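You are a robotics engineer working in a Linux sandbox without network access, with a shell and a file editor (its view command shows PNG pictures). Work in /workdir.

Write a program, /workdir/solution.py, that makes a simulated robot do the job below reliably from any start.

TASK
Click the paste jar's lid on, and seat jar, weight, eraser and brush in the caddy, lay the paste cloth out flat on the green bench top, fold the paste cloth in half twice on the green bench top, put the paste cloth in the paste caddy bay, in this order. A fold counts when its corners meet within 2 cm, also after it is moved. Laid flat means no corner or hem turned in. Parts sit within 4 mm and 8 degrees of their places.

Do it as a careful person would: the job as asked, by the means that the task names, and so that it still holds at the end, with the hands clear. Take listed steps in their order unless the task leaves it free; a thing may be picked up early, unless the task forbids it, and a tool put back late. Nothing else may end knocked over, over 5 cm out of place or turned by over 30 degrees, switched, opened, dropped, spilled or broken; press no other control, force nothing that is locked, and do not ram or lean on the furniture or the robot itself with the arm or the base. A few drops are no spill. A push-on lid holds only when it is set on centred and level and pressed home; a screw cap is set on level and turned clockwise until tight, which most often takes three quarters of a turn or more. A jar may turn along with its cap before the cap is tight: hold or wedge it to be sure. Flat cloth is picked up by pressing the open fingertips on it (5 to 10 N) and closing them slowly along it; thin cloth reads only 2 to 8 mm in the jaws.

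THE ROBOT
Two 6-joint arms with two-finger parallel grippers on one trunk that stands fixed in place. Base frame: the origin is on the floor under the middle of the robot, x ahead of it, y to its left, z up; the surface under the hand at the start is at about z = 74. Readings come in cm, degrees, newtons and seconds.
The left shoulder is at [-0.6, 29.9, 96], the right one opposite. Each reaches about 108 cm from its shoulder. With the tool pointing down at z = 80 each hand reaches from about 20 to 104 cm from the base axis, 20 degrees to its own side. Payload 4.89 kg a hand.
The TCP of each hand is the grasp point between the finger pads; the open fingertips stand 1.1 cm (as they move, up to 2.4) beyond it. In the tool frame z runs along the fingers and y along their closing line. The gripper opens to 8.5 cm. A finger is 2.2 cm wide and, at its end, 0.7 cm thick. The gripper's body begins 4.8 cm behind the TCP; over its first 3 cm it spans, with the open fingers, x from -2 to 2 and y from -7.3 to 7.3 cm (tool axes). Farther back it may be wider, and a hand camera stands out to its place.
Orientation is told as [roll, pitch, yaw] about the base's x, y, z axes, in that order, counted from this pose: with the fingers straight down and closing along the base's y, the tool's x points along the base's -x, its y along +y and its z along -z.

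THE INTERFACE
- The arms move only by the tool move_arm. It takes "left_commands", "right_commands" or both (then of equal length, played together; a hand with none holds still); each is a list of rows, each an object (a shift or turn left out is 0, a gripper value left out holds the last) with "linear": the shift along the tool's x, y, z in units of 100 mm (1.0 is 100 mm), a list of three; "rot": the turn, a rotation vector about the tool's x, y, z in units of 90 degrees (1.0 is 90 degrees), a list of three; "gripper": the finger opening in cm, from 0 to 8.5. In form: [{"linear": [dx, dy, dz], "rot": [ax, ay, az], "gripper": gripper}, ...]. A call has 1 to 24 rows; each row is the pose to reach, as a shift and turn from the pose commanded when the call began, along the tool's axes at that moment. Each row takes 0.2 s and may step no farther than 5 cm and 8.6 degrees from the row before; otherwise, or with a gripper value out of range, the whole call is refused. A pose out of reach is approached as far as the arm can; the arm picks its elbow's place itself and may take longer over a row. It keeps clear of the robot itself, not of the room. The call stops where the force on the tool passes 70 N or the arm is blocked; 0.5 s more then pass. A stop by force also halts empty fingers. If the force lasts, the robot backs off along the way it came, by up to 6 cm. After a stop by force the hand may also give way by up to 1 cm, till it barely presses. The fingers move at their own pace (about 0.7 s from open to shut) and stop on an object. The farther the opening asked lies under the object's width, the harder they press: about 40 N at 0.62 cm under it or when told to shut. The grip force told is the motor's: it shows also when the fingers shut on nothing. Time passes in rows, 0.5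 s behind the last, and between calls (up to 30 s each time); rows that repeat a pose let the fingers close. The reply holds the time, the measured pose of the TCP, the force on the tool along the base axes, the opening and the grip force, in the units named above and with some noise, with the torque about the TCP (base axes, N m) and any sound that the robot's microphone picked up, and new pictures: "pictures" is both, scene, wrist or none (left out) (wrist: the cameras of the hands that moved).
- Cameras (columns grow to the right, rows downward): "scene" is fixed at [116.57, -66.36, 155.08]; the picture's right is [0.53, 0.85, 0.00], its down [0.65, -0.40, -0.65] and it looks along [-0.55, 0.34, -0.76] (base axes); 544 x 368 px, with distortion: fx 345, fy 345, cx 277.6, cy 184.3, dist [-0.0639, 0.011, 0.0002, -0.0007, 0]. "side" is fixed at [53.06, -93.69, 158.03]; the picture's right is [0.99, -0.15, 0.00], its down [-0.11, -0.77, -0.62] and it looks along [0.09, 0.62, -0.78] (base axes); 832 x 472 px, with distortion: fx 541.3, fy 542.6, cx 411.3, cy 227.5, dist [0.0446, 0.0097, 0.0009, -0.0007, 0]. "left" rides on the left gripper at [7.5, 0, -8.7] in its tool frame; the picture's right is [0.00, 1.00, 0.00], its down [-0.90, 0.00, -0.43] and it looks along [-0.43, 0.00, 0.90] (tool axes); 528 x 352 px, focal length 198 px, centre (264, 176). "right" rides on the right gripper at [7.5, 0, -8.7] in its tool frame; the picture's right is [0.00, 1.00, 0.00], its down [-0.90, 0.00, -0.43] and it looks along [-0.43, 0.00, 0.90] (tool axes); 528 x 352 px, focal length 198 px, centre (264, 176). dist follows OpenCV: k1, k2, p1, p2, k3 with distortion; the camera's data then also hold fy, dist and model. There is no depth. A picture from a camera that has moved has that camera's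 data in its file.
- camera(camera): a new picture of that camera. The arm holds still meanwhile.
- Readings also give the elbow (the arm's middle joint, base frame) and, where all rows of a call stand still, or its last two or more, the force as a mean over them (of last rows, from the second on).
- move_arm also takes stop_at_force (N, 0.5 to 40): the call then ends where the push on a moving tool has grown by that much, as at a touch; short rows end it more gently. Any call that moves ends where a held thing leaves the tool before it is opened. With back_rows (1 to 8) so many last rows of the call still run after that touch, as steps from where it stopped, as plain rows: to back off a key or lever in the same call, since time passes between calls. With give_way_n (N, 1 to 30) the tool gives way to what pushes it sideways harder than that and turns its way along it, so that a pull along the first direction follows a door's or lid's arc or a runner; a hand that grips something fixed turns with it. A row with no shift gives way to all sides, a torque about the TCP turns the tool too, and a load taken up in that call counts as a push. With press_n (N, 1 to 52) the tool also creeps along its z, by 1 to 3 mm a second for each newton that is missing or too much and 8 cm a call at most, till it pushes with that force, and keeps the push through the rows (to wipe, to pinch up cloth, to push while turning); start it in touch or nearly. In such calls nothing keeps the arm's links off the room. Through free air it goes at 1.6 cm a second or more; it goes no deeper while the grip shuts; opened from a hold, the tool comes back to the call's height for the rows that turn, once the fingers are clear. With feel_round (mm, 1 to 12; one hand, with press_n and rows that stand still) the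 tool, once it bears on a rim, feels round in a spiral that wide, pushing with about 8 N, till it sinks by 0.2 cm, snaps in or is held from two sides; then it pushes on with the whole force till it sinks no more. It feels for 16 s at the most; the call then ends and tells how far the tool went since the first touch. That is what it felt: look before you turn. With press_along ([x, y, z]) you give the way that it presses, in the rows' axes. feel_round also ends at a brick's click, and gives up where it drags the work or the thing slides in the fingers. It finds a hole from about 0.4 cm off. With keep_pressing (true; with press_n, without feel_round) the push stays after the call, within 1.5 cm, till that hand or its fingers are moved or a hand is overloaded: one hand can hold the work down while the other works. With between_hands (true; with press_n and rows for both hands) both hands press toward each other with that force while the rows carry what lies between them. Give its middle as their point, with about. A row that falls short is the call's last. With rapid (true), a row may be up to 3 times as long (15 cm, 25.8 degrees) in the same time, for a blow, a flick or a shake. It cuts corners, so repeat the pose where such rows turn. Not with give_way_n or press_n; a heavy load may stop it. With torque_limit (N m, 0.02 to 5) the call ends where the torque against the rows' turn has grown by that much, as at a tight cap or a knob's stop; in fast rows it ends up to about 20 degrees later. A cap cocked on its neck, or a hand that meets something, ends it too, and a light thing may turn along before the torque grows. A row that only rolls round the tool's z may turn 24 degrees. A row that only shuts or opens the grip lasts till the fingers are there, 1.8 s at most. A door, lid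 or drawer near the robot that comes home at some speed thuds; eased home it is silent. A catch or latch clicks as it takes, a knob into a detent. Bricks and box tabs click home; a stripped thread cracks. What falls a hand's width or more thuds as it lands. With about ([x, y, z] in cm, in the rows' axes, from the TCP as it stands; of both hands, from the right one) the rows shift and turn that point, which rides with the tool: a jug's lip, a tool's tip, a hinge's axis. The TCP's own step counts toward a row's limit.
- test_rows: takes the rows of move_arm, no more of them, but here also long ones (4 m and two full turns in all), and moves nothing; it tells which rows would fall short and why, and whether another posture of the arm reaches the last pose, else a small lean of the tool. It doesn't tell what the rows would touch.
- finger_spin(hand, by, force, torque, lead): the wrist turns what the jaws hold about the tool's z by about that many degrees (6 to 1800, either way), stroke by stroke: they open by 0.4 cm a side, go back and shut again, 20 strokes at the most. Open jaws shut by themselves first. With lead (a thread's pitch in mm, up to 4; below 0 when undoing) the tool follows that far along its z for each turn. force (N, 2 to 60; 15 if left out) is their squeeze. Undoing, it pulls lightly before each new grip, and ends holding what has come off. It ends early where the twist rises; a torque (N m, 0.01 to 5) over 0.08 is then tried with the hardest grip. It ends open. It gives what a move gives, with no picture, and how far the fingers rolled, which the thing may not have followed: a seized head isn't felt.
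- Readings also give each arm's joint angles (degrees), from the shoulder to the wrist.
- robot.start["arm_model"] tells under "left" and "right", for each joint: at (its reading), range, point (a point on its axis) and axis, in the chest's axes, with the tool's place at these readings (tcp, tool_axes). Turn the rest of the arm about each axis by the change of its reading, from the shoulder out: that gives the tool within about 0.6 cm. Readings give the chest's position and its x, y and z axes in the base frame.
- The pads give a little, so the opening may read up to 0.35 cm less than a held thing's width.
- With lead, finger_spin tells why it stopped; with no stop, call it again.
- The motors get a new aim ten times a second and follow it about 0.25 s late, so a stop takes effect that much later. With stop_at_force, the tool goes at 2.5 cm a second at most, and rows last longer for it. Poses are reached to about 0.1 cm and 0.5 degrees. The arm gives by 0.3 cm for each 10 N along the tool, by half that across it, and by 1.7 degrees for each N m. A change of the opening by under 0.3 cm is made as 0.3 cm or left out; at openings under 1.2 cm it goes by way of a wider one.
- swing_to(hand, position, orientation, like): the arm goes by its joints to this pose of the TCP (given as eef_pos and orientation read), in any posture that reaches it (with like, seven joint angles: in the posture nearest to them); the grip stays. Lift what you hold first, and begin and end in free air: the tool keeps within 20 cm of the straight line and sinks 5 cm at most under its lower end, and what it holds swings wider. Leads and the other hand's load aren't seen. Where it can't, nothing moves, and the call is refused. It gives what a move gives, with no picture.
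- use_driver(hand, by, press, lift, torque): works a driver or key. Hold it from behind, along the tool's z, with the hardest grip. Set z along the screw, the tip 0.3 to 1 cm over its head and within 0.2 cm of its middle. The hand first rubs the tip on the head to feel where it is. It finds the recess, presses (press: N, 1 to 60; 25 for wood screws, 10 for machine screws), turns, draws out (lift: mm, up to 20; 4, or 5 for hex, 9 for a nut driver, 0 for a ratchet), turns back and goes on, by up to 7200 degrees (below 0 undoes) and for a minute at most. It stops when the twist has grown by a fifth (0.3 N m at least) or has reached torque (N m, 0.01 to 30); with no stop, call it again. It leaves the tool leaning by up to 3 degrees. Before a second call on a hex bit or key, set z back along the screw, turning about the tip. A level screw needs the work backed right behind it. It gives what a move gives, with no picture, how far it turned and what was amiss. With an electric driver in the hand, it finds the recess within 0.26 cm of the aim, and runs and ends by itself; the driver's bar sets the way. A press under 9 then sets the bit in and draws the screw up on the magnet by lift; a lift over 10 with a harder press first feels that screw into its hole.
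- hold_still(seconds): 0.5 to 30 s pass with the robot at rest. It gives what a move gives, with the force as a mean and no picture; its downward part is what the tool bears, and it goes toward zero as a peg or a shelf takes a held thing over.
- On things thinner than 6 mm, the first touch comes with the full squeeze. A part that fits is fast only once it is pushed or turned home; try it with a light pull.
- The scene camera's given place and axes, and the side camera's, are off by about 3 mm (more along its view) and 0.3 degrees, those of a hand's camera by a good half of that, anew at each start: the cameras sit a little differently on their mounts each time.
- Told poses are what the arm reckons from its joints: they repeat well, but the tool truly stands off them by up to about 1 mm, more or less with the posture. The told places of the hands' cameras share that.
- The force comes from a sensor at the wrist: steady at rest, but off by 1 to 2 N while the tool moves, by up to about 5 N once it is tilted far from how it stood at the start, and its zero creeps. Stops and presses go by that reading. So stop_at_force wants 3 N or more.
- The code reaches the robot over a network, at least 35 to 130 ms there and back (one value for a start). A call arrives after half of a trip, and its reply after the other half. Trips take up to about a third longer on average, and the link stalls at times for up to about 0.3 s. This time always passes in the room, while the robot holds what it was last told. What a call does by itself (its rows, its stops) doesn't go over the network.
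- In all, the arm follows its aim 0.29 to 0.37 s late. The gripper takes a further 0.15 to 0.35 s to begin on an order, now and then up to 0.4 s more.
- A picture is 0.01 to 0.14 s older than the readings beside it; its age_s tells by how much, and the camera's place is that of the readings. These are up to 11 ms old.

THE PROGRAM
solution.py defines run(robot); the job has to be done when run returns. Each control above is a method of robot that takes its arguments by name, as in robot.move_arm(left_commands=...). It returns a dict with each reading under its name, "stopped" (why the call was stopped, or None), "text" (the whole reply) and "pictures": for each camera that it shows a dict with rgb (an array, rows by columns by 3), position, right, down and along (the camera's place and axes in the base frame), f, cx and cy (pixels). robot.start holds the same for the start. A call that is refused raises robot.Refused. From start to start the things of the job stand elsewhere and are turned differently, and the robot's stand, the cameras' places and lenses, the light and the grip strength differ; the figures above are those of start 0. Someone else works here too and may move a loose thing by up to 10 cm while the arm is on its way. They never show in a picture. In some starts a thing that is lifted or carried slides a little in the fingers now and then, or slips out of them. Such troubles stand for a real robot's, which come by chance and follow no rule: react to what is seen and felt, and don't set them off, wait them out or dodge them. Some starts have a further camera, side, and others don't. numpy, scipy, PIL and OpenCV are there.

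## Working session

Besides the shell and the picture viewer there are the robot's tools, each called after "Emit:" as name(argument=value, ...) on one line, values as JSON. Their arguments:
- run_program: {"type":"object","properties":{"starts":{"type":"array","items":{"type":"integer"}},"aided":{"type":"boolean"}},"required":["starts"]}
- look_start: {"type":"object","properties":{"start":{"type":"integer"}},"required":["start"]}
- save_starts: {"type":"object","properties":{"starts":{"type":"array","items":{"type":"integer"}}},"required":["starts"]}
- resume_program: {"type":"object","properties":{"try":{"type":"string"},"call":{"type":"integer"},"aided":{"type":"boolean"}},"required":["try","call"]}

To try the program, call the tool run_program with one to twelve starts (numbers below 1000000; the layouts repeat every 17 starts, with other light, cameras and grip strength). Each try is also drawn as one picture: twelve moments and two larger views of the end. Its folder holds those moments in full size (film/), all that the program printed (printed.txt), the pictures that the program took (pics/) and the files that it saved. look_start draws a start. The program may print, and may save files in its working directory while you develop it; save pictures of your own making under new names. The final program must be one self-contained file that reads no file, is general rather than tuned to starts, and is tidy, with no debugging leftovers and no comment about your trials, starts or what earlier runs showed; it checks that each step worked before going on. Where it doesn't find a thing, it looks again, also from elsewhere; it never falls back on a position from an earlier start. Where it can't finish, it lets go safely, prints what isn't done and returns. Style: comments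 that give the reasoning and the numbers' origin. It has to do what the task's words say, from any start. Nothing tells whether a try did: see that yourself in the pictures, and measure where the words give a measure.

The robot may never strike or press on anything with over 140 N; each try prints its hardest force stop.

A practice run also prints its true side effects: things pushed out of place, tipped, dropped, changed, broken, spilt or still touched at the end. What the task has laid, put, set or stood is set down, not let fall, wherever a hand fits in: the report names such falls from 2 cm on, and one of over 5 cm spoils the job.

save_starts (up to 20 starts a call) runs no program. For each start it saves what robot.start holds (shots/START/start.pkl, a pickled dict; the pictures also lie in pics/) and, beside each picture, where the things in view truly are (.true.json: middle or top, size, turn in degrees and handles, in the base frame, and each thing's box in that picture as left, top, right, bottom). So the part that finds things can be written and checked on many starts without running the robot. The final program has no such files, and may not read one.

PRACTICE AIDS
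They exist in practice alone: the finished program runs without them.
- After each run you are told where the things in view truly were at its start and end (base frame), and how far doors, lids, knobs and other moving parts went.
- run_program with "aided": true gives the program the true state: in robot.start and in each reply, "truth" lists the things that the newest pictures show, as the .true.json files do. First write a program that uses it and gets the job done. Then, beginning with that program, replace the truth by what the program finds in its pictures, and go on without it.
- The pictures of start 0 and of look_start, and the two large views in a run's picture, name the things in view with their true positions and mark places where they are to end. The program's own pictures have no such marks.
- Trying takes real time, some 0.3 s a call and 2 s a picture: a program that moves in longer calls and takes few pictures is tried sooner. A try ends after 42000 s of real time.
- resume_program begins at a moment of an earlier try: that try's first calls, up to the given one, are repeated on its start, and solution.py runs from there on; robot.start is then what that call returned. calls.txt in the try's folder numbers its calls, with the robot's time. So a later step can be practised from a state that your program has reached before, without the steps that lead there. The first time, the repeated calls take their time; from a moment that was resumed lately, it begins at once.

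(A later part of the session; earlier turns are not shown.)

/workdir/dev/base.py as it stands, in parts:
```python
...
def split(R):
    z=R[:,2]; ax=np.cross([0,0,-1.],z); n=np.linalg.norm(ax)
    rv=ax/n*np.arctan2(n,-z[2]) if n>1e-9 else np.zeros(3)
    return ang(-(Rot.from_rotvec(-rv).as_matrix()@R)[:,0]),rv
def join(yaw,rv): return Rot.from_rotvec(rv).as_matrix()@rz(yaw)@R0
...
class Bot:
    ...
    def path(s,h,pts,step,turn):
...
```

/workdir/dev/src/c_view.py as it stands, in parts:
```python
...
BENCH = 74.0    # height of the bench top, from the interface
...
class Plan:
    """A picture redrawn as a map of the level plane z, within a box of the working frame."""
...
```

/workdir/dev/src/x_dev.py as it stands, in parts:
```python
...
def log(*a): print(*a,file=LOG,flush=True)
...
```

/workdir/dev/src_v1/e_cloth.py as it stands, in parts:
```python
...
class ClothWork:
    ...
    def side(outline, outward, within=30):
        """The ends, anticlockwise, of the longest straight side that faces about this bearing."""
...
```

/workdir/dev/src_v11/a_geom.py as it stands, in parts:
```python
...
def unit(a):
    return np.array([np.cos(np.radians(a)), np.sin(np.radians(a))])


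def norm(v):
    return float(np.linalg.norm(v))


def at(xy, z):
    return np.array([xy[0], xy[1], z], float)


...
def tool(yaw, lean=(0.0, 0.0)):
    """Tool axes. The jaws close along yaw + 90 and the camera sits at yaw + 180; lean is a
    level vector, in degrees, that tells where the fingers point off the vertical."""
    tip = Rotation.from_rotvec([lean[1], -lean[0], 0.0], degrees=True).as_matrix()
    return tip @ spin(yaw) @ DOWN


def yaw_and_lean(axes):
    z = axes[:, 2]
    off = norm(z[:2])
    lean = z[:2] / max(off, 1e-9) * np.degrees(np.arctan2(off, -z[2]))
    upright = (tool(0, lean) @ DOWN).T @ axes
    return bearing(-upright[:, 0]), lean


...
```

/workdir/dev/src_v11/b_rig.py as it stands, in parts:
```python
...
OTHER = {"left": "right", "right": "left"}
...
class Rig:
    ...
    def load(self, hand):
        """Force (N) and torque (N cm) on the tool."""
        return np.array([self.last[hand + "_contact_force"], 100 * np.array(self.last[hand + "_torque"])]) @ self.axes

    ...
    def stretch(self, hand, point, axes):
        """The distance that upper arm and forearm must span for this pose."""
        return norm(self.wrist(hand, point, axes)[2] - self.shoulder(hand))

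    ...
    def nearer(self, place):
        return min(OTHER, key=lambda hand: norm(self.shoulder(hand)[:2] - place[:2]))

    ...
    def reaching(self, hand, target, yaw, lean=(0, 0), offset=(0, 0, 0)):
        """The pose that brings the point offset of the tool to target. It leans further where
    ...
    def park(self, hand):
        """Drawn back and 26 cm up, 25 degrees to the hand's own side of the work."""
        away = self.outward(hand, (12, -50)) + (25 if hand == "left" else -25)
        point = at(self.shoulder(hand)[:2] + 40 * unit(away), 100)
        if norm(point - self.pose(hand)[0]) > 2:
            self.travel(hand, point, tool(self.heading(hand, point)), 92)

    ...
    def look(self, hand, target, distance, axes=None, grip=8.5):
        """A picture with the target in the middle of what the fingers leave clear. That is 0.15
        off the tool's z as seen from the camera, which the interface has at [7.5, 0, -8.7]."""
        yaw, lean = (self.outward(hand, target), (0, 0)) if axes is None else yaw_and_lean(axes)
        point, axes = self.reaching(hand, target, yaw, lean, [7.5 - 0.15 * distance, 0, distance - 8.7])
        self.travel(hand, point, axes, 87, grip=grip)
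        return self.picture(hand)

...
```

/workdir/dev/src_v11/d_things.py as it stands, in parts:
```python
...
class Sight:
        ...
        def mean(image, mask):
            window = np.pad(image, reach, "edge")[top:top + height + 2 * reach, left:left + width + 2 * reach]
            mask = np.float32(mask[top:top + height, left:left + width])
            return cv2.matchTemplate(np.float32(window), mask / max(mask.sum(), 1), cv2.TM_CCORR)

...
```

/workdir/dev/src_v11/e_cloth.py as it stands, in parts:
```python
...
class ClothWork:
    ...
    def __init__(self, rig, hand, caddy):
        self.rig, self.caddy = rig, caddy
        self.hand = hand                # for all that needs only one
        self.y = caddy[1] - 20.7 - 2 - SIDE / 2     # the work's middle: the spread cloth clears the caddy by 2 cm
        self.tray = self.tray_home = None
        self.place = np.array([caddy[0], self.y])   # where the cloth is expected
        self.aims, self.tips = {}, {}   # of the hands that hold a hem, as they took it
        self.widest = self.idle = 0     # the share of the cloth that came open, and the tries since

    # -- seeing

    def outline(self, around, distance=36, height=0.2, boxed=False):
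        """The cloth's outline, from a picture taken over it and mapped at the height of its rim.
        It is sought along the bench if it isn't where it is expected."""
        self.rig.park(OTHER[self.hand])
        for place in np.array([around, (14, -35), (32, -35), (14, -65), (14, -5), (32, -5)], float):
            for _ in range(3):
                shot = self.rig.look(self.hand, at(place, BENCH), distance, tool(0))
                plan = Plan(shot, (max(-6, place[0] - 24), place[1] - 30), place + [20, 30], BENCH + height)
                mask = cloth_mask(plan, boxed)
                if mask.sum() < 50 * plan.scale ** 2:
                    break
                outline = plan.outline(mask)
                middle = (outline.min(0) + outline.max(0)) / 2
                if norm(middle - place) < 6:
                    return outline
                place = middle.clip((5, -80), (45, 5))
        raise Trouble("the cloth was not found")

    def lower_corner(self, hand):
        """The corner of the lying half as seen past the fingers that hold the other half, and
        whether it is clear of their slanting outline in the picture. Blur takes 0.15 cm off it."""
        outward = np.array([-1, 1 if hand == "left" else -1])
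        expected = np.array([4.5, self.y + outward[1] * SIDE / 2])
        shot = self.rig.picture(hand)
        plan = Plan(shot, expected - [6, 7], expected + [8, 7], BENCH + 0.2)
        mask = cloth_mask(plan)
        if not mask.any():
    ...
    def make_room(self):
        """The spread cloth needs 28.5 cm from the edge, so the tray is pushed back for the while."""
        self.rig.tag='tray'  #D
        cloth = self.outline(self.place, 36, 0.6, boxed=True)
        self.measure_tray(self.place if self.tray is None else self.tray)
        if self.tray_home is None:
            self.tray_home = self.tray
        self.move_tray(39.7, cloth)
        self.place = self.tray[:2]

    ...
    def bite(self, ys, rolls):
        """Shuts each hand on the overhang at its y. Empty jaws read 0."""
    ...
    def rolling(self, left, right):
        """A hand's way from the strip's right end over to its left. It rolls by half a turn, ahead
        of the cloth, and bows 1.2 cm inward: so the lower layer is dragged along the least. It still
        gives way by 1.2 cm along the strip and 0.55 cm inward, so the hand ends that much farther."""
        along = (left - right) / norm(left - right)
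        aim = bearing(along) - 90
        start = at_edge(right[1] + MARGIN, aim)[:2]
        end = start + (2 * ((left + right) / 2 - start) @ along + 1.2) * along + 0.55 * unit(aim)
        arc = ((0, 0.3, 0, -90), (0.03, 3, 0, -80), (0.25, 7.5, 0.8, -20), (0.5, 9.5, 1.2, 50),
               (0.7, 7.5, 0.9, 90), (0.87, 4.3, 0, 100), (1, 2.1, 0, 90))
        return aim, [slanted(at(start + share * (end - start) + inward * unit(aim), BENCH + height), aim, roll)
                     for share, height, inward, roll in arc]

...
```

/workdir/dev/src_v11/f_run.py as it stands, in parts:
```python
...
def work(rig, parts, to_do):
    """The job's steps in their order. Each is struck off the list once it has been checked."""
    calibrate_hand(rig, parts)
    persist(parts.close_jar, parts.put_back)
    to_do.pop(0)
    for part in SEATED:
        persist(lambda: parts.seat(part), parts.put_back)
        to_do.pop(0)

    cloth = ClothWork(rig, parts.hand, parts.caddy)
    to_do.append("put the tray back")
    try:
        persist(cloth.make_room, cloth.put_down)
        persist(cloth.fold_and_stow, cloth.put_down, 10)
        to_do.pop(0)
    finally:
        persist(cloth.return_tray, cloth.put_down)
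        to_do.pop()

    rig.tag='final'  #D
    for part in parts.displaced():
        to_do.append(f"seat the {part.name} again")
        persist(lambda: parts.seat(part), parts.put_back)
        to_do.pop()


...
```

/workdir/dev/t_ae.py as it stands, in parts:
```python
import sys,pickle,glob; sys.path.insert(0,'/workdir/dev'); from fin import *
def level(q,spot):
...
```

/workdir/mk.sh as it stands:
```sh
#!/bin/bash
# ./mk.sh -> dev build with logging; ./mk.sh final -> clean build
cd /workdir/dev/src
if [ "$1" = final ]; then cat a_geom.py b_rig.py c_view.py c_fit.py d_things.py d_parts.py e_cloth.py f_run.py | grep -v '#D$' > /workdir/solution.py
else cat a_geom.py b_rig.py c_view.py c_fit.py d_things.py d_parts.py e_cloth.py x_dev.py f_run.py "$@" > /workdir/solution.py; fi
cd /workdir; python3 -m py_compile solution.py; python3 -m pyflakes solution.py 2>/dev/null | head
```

```bash
cd /workdir && for v in 5 6 7 8 10 11; do echo v$v; grep -h "end = start + \|arc = ((\|(0.7, 7.5" dev/src_v$v/e_cloth.py | cut -c9-; done; diff <(sed -n '/def take_corner/,/# -- the steps/p;/def fold_over/,/def put_down/p' dev/src_v8/e_cloth.py) <(sed -n '/def take_corner/,/# -- the steps/p;/def fold_over/,/def put_down/p' dev/src_v11/e_cloth.py) | cut -c1-160; cat dev/judge.py; ls runs/038_start471/ ; ls dev/*.txt 2>/dev/null
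```

```text
v5
end = start + (2 * ((left + right) / 2 - start) @ along + 1.2) * along + 0.2 * unit(aim)
                                                 (0.7, 7.5, 0.9, 90), (0.87, 4.3, 0, 100), (1, 2.1, 0, 90))]
v6
end = start + (2 * ((left + right) / 2 - start) @ along + 1.2) * along + 0.2 * unit(aim)
                                                 (0.7, 7.5, 0.9, 90), (0.87, 4.3, 0, 100), (1, 2.1, 0, 90))]
v7
end = start + (2 * ((left + right) / 2 - start) @ along + 1.2) * along + 0.55 * unit(aim)
                                                 (0.7, 7.5, 0.9, 90), (0.87, 4.3, 0, 100), (1, 2.1, 0, 90))]
v8
end = start + (2 * ((left + right) / 2 - start) @ along + 1.2) * along + 0.55 * unit(aim)
                                                 (0.7, 7.5, 0.9, 90), (0.87, 4.3, 0, 100), (1, 2.1, 0, 90))]
v10
end = start + (2 * ((left + right) / 2 - start) @ along + 1.2) * along + 0.55 * unit(aim)
arc = ((0, 0.3, 0, -90), (0.03, 3, 0, -80), (0.25, 7.5, 0.8, -20), (0.5, 9.5, 1.2, 50),
       (0.7, 7.5, 0.9, 90), (0.87, 4.3, 0, 100), (1, 2.1, 0, 90))
v11
end = start + (2 * ((left + right) / 2 - start) @ along + 1.2) * along + 0.55 * unit(aim)
arc = ((0, 0.3, 0, -90), (0.03, 3, 0, -80), (0.25, 7.5, 0.8, -20), (0.5, 9.5, 1.2, 50),
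       (0.7, 7.5, 0.9, 90), (0.87, 4.3, 0, 100), (1, 2.1, 0, 90))
42,43c42,44
<             return [rig.within_reach(hand, *slanted(at(origin + far * unit(along), BENCH + height), aim, ROLLS[hand], slant), 1)
<                     for far, height, slant in steps]
---
>             poses = [slanted(at(origin + far * unit(along), BENCH + height), aim, ROLLS[hand], slant)
>                      for far, height, slant in steps]
>             return [rig.within_reach(hand, *pose, 1) for pose in poses]
52c53,54
<         rig.go(hand, *[(rig.pose(hand)[0] + [-back, 0, up], None) for back, up in ((1.5, 0.7), (3.2, 2.5), (4, 7))], step=1.5)
---
>         out = (1.5, 0.7), (3.2, 2.5), (4, 7)
>         rig.go(hand, *[(rig.pose(hand)[0] + [-back, 0, up], None) for back, up in out], step=1.5)
58c60,63
<         if not mask.any() or np.abs(plan.outline(mask).mean(0) - bay).max() > 4 or extent(plan.outline(mask))[1] > SIDE / 2 + 4:
---
>         if not mask.any():
>             raise Trouble("the cloth is not in the bay")
>         outline = plan.outline(mask)
>         if np.abs(outline.mean(0) - bay).max() > 4 or extent(outline)[1] > SIDE / 2 + 4:
"""paste 'truly, at the end' numbers: start; bay x y turn; jar; weight; eraser; brush; lid; 4 corners"""
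import sys,numpy as np
for l in sys.stdin:
    v=np.array(l.replace(',',' ').replace('[',' ').replace(']',' ').split(),float)
    if not len(v): continue
    s,b,P,C=int(v[0]),v[1:4],v[4:16].reshape(4,3),v[16:].reshape(4,3)
    a=np.radians(b[2]+90); R=np.array([[np.cos(a),-np.sin(a)],[np.sin(a),np.cos(a)]])
    seats=np.array([(6.8,-13.97),(-7.16,-13.97),(-.27,-13.97),(0,-19.1)])@R.T+b[:2]
    print(s,'off',np.linalg.norm(P[:,:2]-seats,axis=1).round(2),'dz',(P[:,2]-[77.2,76.9,76.2,76.8]).round(1),'corners %.1f'%max(np.linalg.norm(p-q) for p in C for q in C))
calls.txt
film
film.png
pics
printed.txt
solution.py
```

```bash
cd /workdir && cat > dev/t_foldstat2.py <<'E'
import glob,re,sys,numpy as np
np.set_printoptions(legacy='1.25',suppress=True,precision=2,linewidth=200); N=np.linalg.norm
nums=lambda s:np.array(re.findall(r'-?\d+\.\d*',s),float)
def arr(l): return nums(l[l.rindex('[['):l.rindex(']]')]).reshape(4,3)
def ab(l):
    t=l.split('|')[1]; return arr(l)+[*nums(t[t.index('['):t.index(']')]),0]
for r in sys.argv[1].split(','):
  R=[]
  for d in sorted(glob.glob('/workdir/runs/%s_start*'%r)):
    L=open(d+'/log.txt').read().split('\n'); last=lambda p:[l for l in L if l.startswith(p)]
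    if not last('BAY'): continue
    i=max(k for k,l in enumerate(L) if l.startswith('FOLD2')); ov=[l for l in L[:i] if l.startswith('OVER')][-1]; bite=[l for l in L[:i] if l.startswith('bite')][-1]
    f1,down=arr(last('FOLD1')[-1]),arr(last('down')[-1]); o,f2,ae=ab(ov),ab(L[i]),arr(last('arcend')[-1]); side=nums(ov.split('|')[0]).reshape(2,2); bay=arr(last('BAY')[-1]); o2=arr(last('OVER')[-1])
    left=np.argsort(-f1[:,1]); l,rr=left[:2],left[2:]; l=l[np.argsort(down[l,2])]; rr=rr[np.argsort(down[rr,2])]
    a=(side[0]-side[1])/N(side[0]-side[1]); n=np.array([a[1],-a[0]])
    row=[(o[l,:2]@n).min()-side[0]@n,(o[rr,:2]@n).min()-side[1]@n,side[1,0],o[rr,2].min(),(f2[l[0],:2]-o[l[0],:2])@n,*((f2[rr,:2]-o[rr,:2])@n),*((ae[rr,:2]-o[rr,:2])@n),(f2[rr[1],:2]-f2[l[0],:2])@n,(o2[rr[1]]-o2[l[0]])[0],(bay[rr[1]]-bay[l[0]])[0]]
    R.append(row)
    if len(sys.argv)>2: print(d[-3:],bite[8],np.array(row))
  R=np.array(R); print(r,'mean',R.mean(0)); print('     sd',R.std(0))
print('cols: Lerr Rerr overhang droop | lower drag | upper moved(4th,3rd) | at arcend | 3rd-1st fold2, over2, bay')
E
python3 dev/t_foldstat2.py 032,033,034,036,040
```

```text
032 mean [ 0.13  0.13 -1.93 -0.17  0.43  0.24  0.29  0.49  0.31 -0.19 -0.24  0.36]
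     sd [0.11 0.13 0.12 0.23 0.18 0.28 0.4  0.1  0.14 0.57 0.51 0.6 ]
033 mean [ 0.31  0.26 -1.86 -0.08  0.46  0.06 -0.09  0.46  0.3  -0.59 -0.37 -0.02]
     sd [0.44 0.11 0.08 0.25 0.17 0.16 0.32 0.18 0.11 0.49 0.46 0.74]
034 mean [ 0.15  0.25 -1.93 -0.21  0.45  0.42  0.04  0.88  0.62 -0.33 -0.3   0.04]
     sd [0.12 0.21 0.17 0.31 0.15 0.27 0.36 0.18 0.15 0.44 0.46 0.53]
036 mean [ 0.21  0.16 -1.88 -0.26  0.25  0.42  0.45  0.83  0.74  0.12  0.09  0.59]
     sd [0.13 0.08 0.1  0.22 0.26 0.31 0.38 0.09 0.09 0.62 0.62 0.68]
040 mean [ 0.09  0.26 -1.92 -0.3   0.25  0.5   0.59  0.83  0.63  0.58  0.52  1.21]
     sd [0.11 0.1  0.07 0.22 0.18 0.23 0.21 0.12 0.15 0.26 0.2  0.36]
cols: Lerr Rerr overhang droop | lower drag | upper moved(4th,3rd) | at arcend | 3rd-1st fold2, over2, bay
```

```bash
cd /workdir && python3 - <<'E'
import sys; sys.path.insert(0,'dev'); from ed import *
sub('e_cloth',[("along + 0.55 * unit(aim)","along + 0.3 * unit(aim)"),("gives way by 1.2 cm along the strip and 0.55 cm inward","gives way by 1.2 cm along the strip and 0.3 cm inward")])
E
grep -E "TROUBLE|LAID|^out|^bite" runs/040_start489/log.txt | sed -n '15,42p' | cut -c1-150; ls runs/040_start489/ | grep -E "laid|out" | tr '\n' ' ' | sed 's/.pkl//g' | cut -c1-700
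```

```text
out True [[-1.4, -24.1], [-1.8, -45.1]] | [[-0.8 -29.2 0.3] [9.2 -43.6 0.4] [20.6 -48.2 0.1] [-1.8 -44.9 -0.5]] 0.48 2.6
bite [('r', -20, [-3.0, 0.0, 2.0], 0.15), ('l', -10.0, [-0.0, -1.0, 5.0], 0.22)]
LAID area 0.91 lack 2.1 side 26.6 idle 1 | [[26.6 -29.0 0.1] [1.2 -27.0 0.1] [1.6 -45.9 0.1] [27.3 -45.1 0.2]] 0.84 1.6
out False [[2.4, -21.4], [-1.8, -45.7]] | [[7.1 -22.8 0.1] [-1.1 -45.1 -3.2] [19.0 -49.4 0.1] [23.2 -24.0 0.2]] 0.81 1.9
out False [[2.4, -21.8], [-1.2, -46.6]] | [[7.0 -23.0 0.1] [-1.4 -46.5 -0.4] [19.7 -48.7 0.1] [23.1 -23.2 0.2]] 0.81 2.8
out False [[2.1, -21.8], [-0.0, -47.0]] | [[6.8 -22.8 0.1] [0.3 -46.9 0.1] [20.2 -47.7 0.1] [22.9 -22.1 0.2]] 0.78 3.2
out False [[2.1, -22.0], [1.1, -47.2]] | [[6.7 -22.7 0.1] [1.2 -47.1 0.1] [20.5 -47.3 0.1] [22.8 -21.6 0.2]] 0.78 3.1
out True [[-0.7, -21.8], [-1.0, -47.2]] | [[4.0 -22.7 0.1] [-1.4 -46.8 -1.0] [21.5 -44.9 0.1] [18.4 -19.4 0.2]] 0.81 2.0
out False [[-0.1, -22.5], [0.3, -47.5]] | [[4.5 -22.9 0.1] [0.2 -47.5 0.1] [23.4 -44.9 0.1] [20.2 -19.3 0.2]] 0.84 1.9
out False [[0.9, -22.2], [0.8, -47.4]] | [[5.4 -23.0 0.1] [0.9 -47.4 0.1] [24.0 -45.0 0.1] [21.1 -19.4 0.2]] 0.83 2.0
TROUBLE Trouble('the cloth does not slide as it should')
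LAID area 0.90 lack 2.3 side 25.0 idle 1 | [[5.4 -23.0 0.1] [0.9 -47.4 0.1] [24.0 -45.0 0.1] [21.1 -19.4 0.2]] 0.83 2.0
out True [[-0.5, -21.6], [-1.0, -47.4]] | [[4.2 -22.8 0.1] [-1.3 -47.0 -0.6] [23.7 -43.4 0.1] [18.2 -18.4 0.2]] 0.86 2.0
out False [[-0.1, -22.5], [0.6, -47.7]] | [[4.5 -22.9 0.1] [0.4 -47.6 0.1] [25.0 -43.8 0.1] [20.0 -18.5 0.2]] 0.87 1.9
out False [[1.0, -22.3], [1.2, -47.7]] | [[5.5 -23.0 0.1] [1.3 -47.6 0.1] [25.4 -44.0 0.1] [20.8 -18.7 0.2]] 0.86 2.0
out True [[-0.5, -21.6], [-0.8, -47.4]] | [[4.4 -22.8 0.1] [-1.2 -47.1 -0.4] [23.9 -43.1 0.1] [18.0 -18.1 0.2]] 0.86 2.0
out False [[-0.1, -22.2], [0.3, -47.6]] | [[4.5 -22.9 0.1] [0.2 -47.6 0.1] [25.1 -43.6 0.1] [19.9 -18.4 0.2]] 0.88 1.9
out False [[1.0, -22.3], [1.3, -47.7]] | [[5.3 -23.0 0.1] [1.4 -47.7 0.1] [25.5 -43.8 0.1] [20.6 -18.6 0.2]] 0.87 2.0
out True [[-0.5, -21.3], [-1.0, -47.3]] | [[4.3 -22.8 0.1] [-1.2 -47.1 -0.5] [23.9 -43.0 0.1] [18.0 -18.1 0.2]] 0.86 2.0
TROUBLE Trouble('the cloth does not slide as it should')
LAID area 0.91 lack 4.9 side 25.4 idle 2 | [[4.3 -22.8 0.1] [-1.2 -47.1 -0.5] [23.9 -43.0 0.1] [18.0 -18.1 0.2]] 0.86 2.0
out False [[0.1, -22.4], [0.3, -47.8]] | [[4.6 -23.1 0.1] [0.2 -47.7 0.1] [25.1 -43.8 0.1] [20.0 -18.6 0.2]] 0.88 1.9
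out False [[1.1, -22.4], [1.2, -47.8]] | [[5.3 -23.2 0.1] [1.3 -47.8 0.1] [25.3 -43.9 0.1] [20.7 -18.8 0.2]] 0.86 2.0
out True [[-0.7, -21.5], [-0.9, -47.3]] | [[4.1 -22.6 0.1] [-1.3 -47.1 -0.5] [23.9 -43.0 0.1] [18.0 -18.1 0.2]] 0.86 1.9
out False [[-0.1, -22.3], [0.6, -47.7]] | [[4.6 -23.0 0.1] [0.4 -47.6 0.1] [25.3 -43.6 0.1] [19.9 -18.4 0.2]] 0.88 2.0
out False [[1.2, -22.3], [1.0, -47.7]] | [[5.4 -23.1 0.1] [1.1 -47.6 0.1] [25.7 -43.8 0.1] [20.8 -18.7 0.2]] 0.87 2.0
out True [[-0.6, -21.4], [-1.0, -47.3]] | [[4.3 -22.7 0.1] [-1.2 -47.0 -0.5] [23.9 -43.0 0.1] [18.1 -18.0 0.2]] 0.86 2.0
out False [[0.0, -22.2], [0.5, -47.6]] | [[4.6 -23.0 0.1] [0.4 -47.6 0.1] [25.3 -43.7 0.1] [20.1 -18.5 0.2]] 0.88 2.0
p043_laid p044_laid p045_out p046_out p047_laid p048_out p049_laid p050_laid p051_laid p052_out p053_out p054_out p055_out p056_out p057_laid p058_out p059_out p060_out p061_out p062_out p063_out p064_out p065_laid p066_out p067_out p068_out p069_out p070_out p071_out p072_out p073_laid p074_out p075_out p076_out p077_out p078_out p079_out p080_out p081_laid p082_out p083_out p084_out p085_out p086_out p087_out p088_out p089_laid p090_laid p091_out p092_out p093_out p094_out p095_out p096_out p097_out p098_laid p099_laid p100_out p101_out p102_out p103_laid p104_laid p105_out p110_out p113_out p114_out 
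```

```bash
cd /workdir && sed -i 's/persist(cloth.fold_and_stow, cloth.put_down, 10)/persist(cloth.fold_and_stow, cloth.put_down, 16)/' dev/src/f_run.py && cat > dev/t_eye.py <<'E'
import sys,pickle,glob; sys.path.insert(0,'/workdir/dev'); from fin import *
np.set_printoptions(legacy='1.25',suppress=True)
SH=set()
for f in glob.glob('/workdir/runs/0[34]*/log.txt'):
    for l in open(f):
        if l.startswith('frame'): SH.add(tuple(np.array(' '.join(l.split('[')[2:]).replace(']',' ').split(),float)//4*4+2))
class R(Rig):
    def __init__(s,sh): s.sh={'left':at(sh[:2],96),'right':at(sh[2:],96)}
    def shoulder(s,h): return s.sh[h]
for sh in sorted(SH):
    r=R(np.array(sh)); main=r.nearer(np.array([38.8,-14])); h=OTHER[main]; o=[]
    for pl,d in (((13,-35),36),((18,-35),36),((10,-35),30),((8,-35),28),((9,-25),26),((6,-15),26),((32,-35),36)):
        p,a=r.reaching(h,at(pl,BENCH),0,(0,0),[7.5-0.15*d,0,d-8.7]); o.append('%2d%s'%(norm(yaw_and_lean(a)[1]),'!' if r.stretch(h,p,a)>r.SPAN else ' '))
    print(sh,h,*o)
E
python3 dev/t_eye.py; cat > dev/t_glare.py <<'E'
import sys,pickle,glob; sys.path.insert(0,'/workdir/dev'); from fin import *
o=[]
for d in sorted(glob.glob('/workdir/runs/0[234]*_start*')):
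    fs=sorted(glob.glob(d+'/p*_seek_brush.pkl'))
    if len(fs)>1:
        q=pickle.load(open(fs[1],'rb')); p=Plan(q,(2,-50),(18,-20)); o.append((round(float(np.mean(p.rgb[...,1]>250)),2),round(float(np.mean(p.rgb[...,0]>240)),2),d[-3:]))
print(len(o),sorted(o)[::-1][:12])
E
python3 dev/t_glare.py
```

```text
(-82.0, -14.0, -22.0, -74.0) left 15  20  11   9   9   3  35 
(-82.0, -10.0, -22.0, -70.0) left 15  22  13  11   9   3  38 
(-82.0, -6.0, -22.0, -66.0) left 18  22  13  12  11   6  38 
(-82.0, -2.0, -22.0, -62.0) left 18  23  15  14  11   6  39 
(-82.0, -2.0, -22.0, -58.0) left 18  23  15  14  11   6  39 
(-58.0, -2.0, -58.0, -86.0) right  3   8   0   0   6  14  22 
(-50.0, -6.0, -50.0, -90.0) right  0   4   0   0   1  10  15 
(-50.0, 2.0, -50.0, -82.0) right  0   0   0   0   0   2  11 
(-50.0, 6.0, -50.0, -78.0) right  0   0   0   0   0   0   9 
111 [(0.98, 0.93, '468'), (0.49, 0.03, '444'), (0.08, 0.0, '410'), (0.0, 0.05, '403'), (0.0, 0.03, '434'), (0.0, 0.02, 'rt6'), (0.0, 0.02, '465'), (0.0, 0.02, '464'), (0.0, 0.02, '449'), (0.0, 0.01, '466'), (0.0, 0.01, '449'), (0.0, 0.01, '447')]
```

```bash
cd /workdir && python3 - <<'E'
import sys; sys.path.insert(0,'dev'); from ed import *
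sub('e_cloth',[('''        self.hand = hand                # for all that needs only one
''','''        self.hand = self.eye = hand     # for all that needs only one, and for looking
'''),('''    # -- seeing

''','''    # -- seeing

    def view(self, hand, place, distance):
        self.rig.park(OTHER[hand])
        shot = self.rig.look(hand, at(place, BENCH), distance, tool(0))
        self.rig.park(OTHER[self.hand])
        return shot

    def choose_eye(self):
        """The hands' cameras differ in exposure. One that burns the bare bench out to white can't
        tell the cloth from it, and the other hand then does the looking."""
        white = {}
        for hand in (self.hand, OTHER[self.hand]):
            plan = Plan(self.view(hand, (12, self.y), 36), (2, self.y - 15), (18, self.y + 15))
            white[hand] = np.mean(plan.rgb[..., 0] > 240)
            if white[hand] < 0.3:
                break
        self.eye = min(white, key=white.get)
        log('eye',white)  #D

'''),('''        self.rig.park(OTHER[self.hand])
        for place in np.array([around,''','''        for place in np.array([around,'''),
('''                shot = self.rig.look(self.hand, at(place, BENCH), distance, tool(0))
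''','''                shot = self.view(self.eye if place[0] < 24 else self.hand, place, distance)
'''),('''        self.rig.tag='tray'  #D
''','''        self.rig.tag='eye'  #D
        self.choose_eye()
        self.rig.tag='tray'  #D
''')])
E
./mk.sh && python3 dev/dry.py 0 10 2>&1 | tail -6 | cut -c1-140
```

```text
0 [-84.  -0.] [-25. -60.] time 442 calls 314 pics 67
   | bite [('r', -35, [0.0, 0.0, 0.0], 0.36), ('l', -35, [0.0, 0.0, 0.0], 0.36)] | comb 20.0 | bite [('r', -35, [0.0, 0.0, 0.0], 0.36), ('l'
   out right short -14.8 [-4.0, -45.0, 87.0] 
   out left gap -7.7 [-6.0, -44.0, 86.0] ('w3', 'upper')
10 [-52.  -9.] [-52. -93.] time 437 calls 383 pics 67
   | bite [('r', 0, [0.0, 0.0, 0.0], 0.36), ('l', 0.0, [0.0, 0.0, 0.0], 0.36)] | comb 24 | bite [('r', 0, [0.0, 0.0, 0.0], 0.36), ('l', 0.0,
```

```bash
cd /workdir && ls runs | tail -5 && wc -l dev/src/*.py solution.py
```

```text
040_start486
040_start487
040_start488
040_start489
040_start490
    79 dev/src/a_geom.py
   264 dev/src/b_rig.py
   145 dev/src/c_fit.py
   125 dev/src/c_view.py
   358 dev/src/d_parts.py
   227 dev/src/d_things.py
   578 dev/src/e_cloth.py
   105 dev/src/f_run.py
    55 dev/src/x_dev.py
  1936 solution.py
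  3872 total
```

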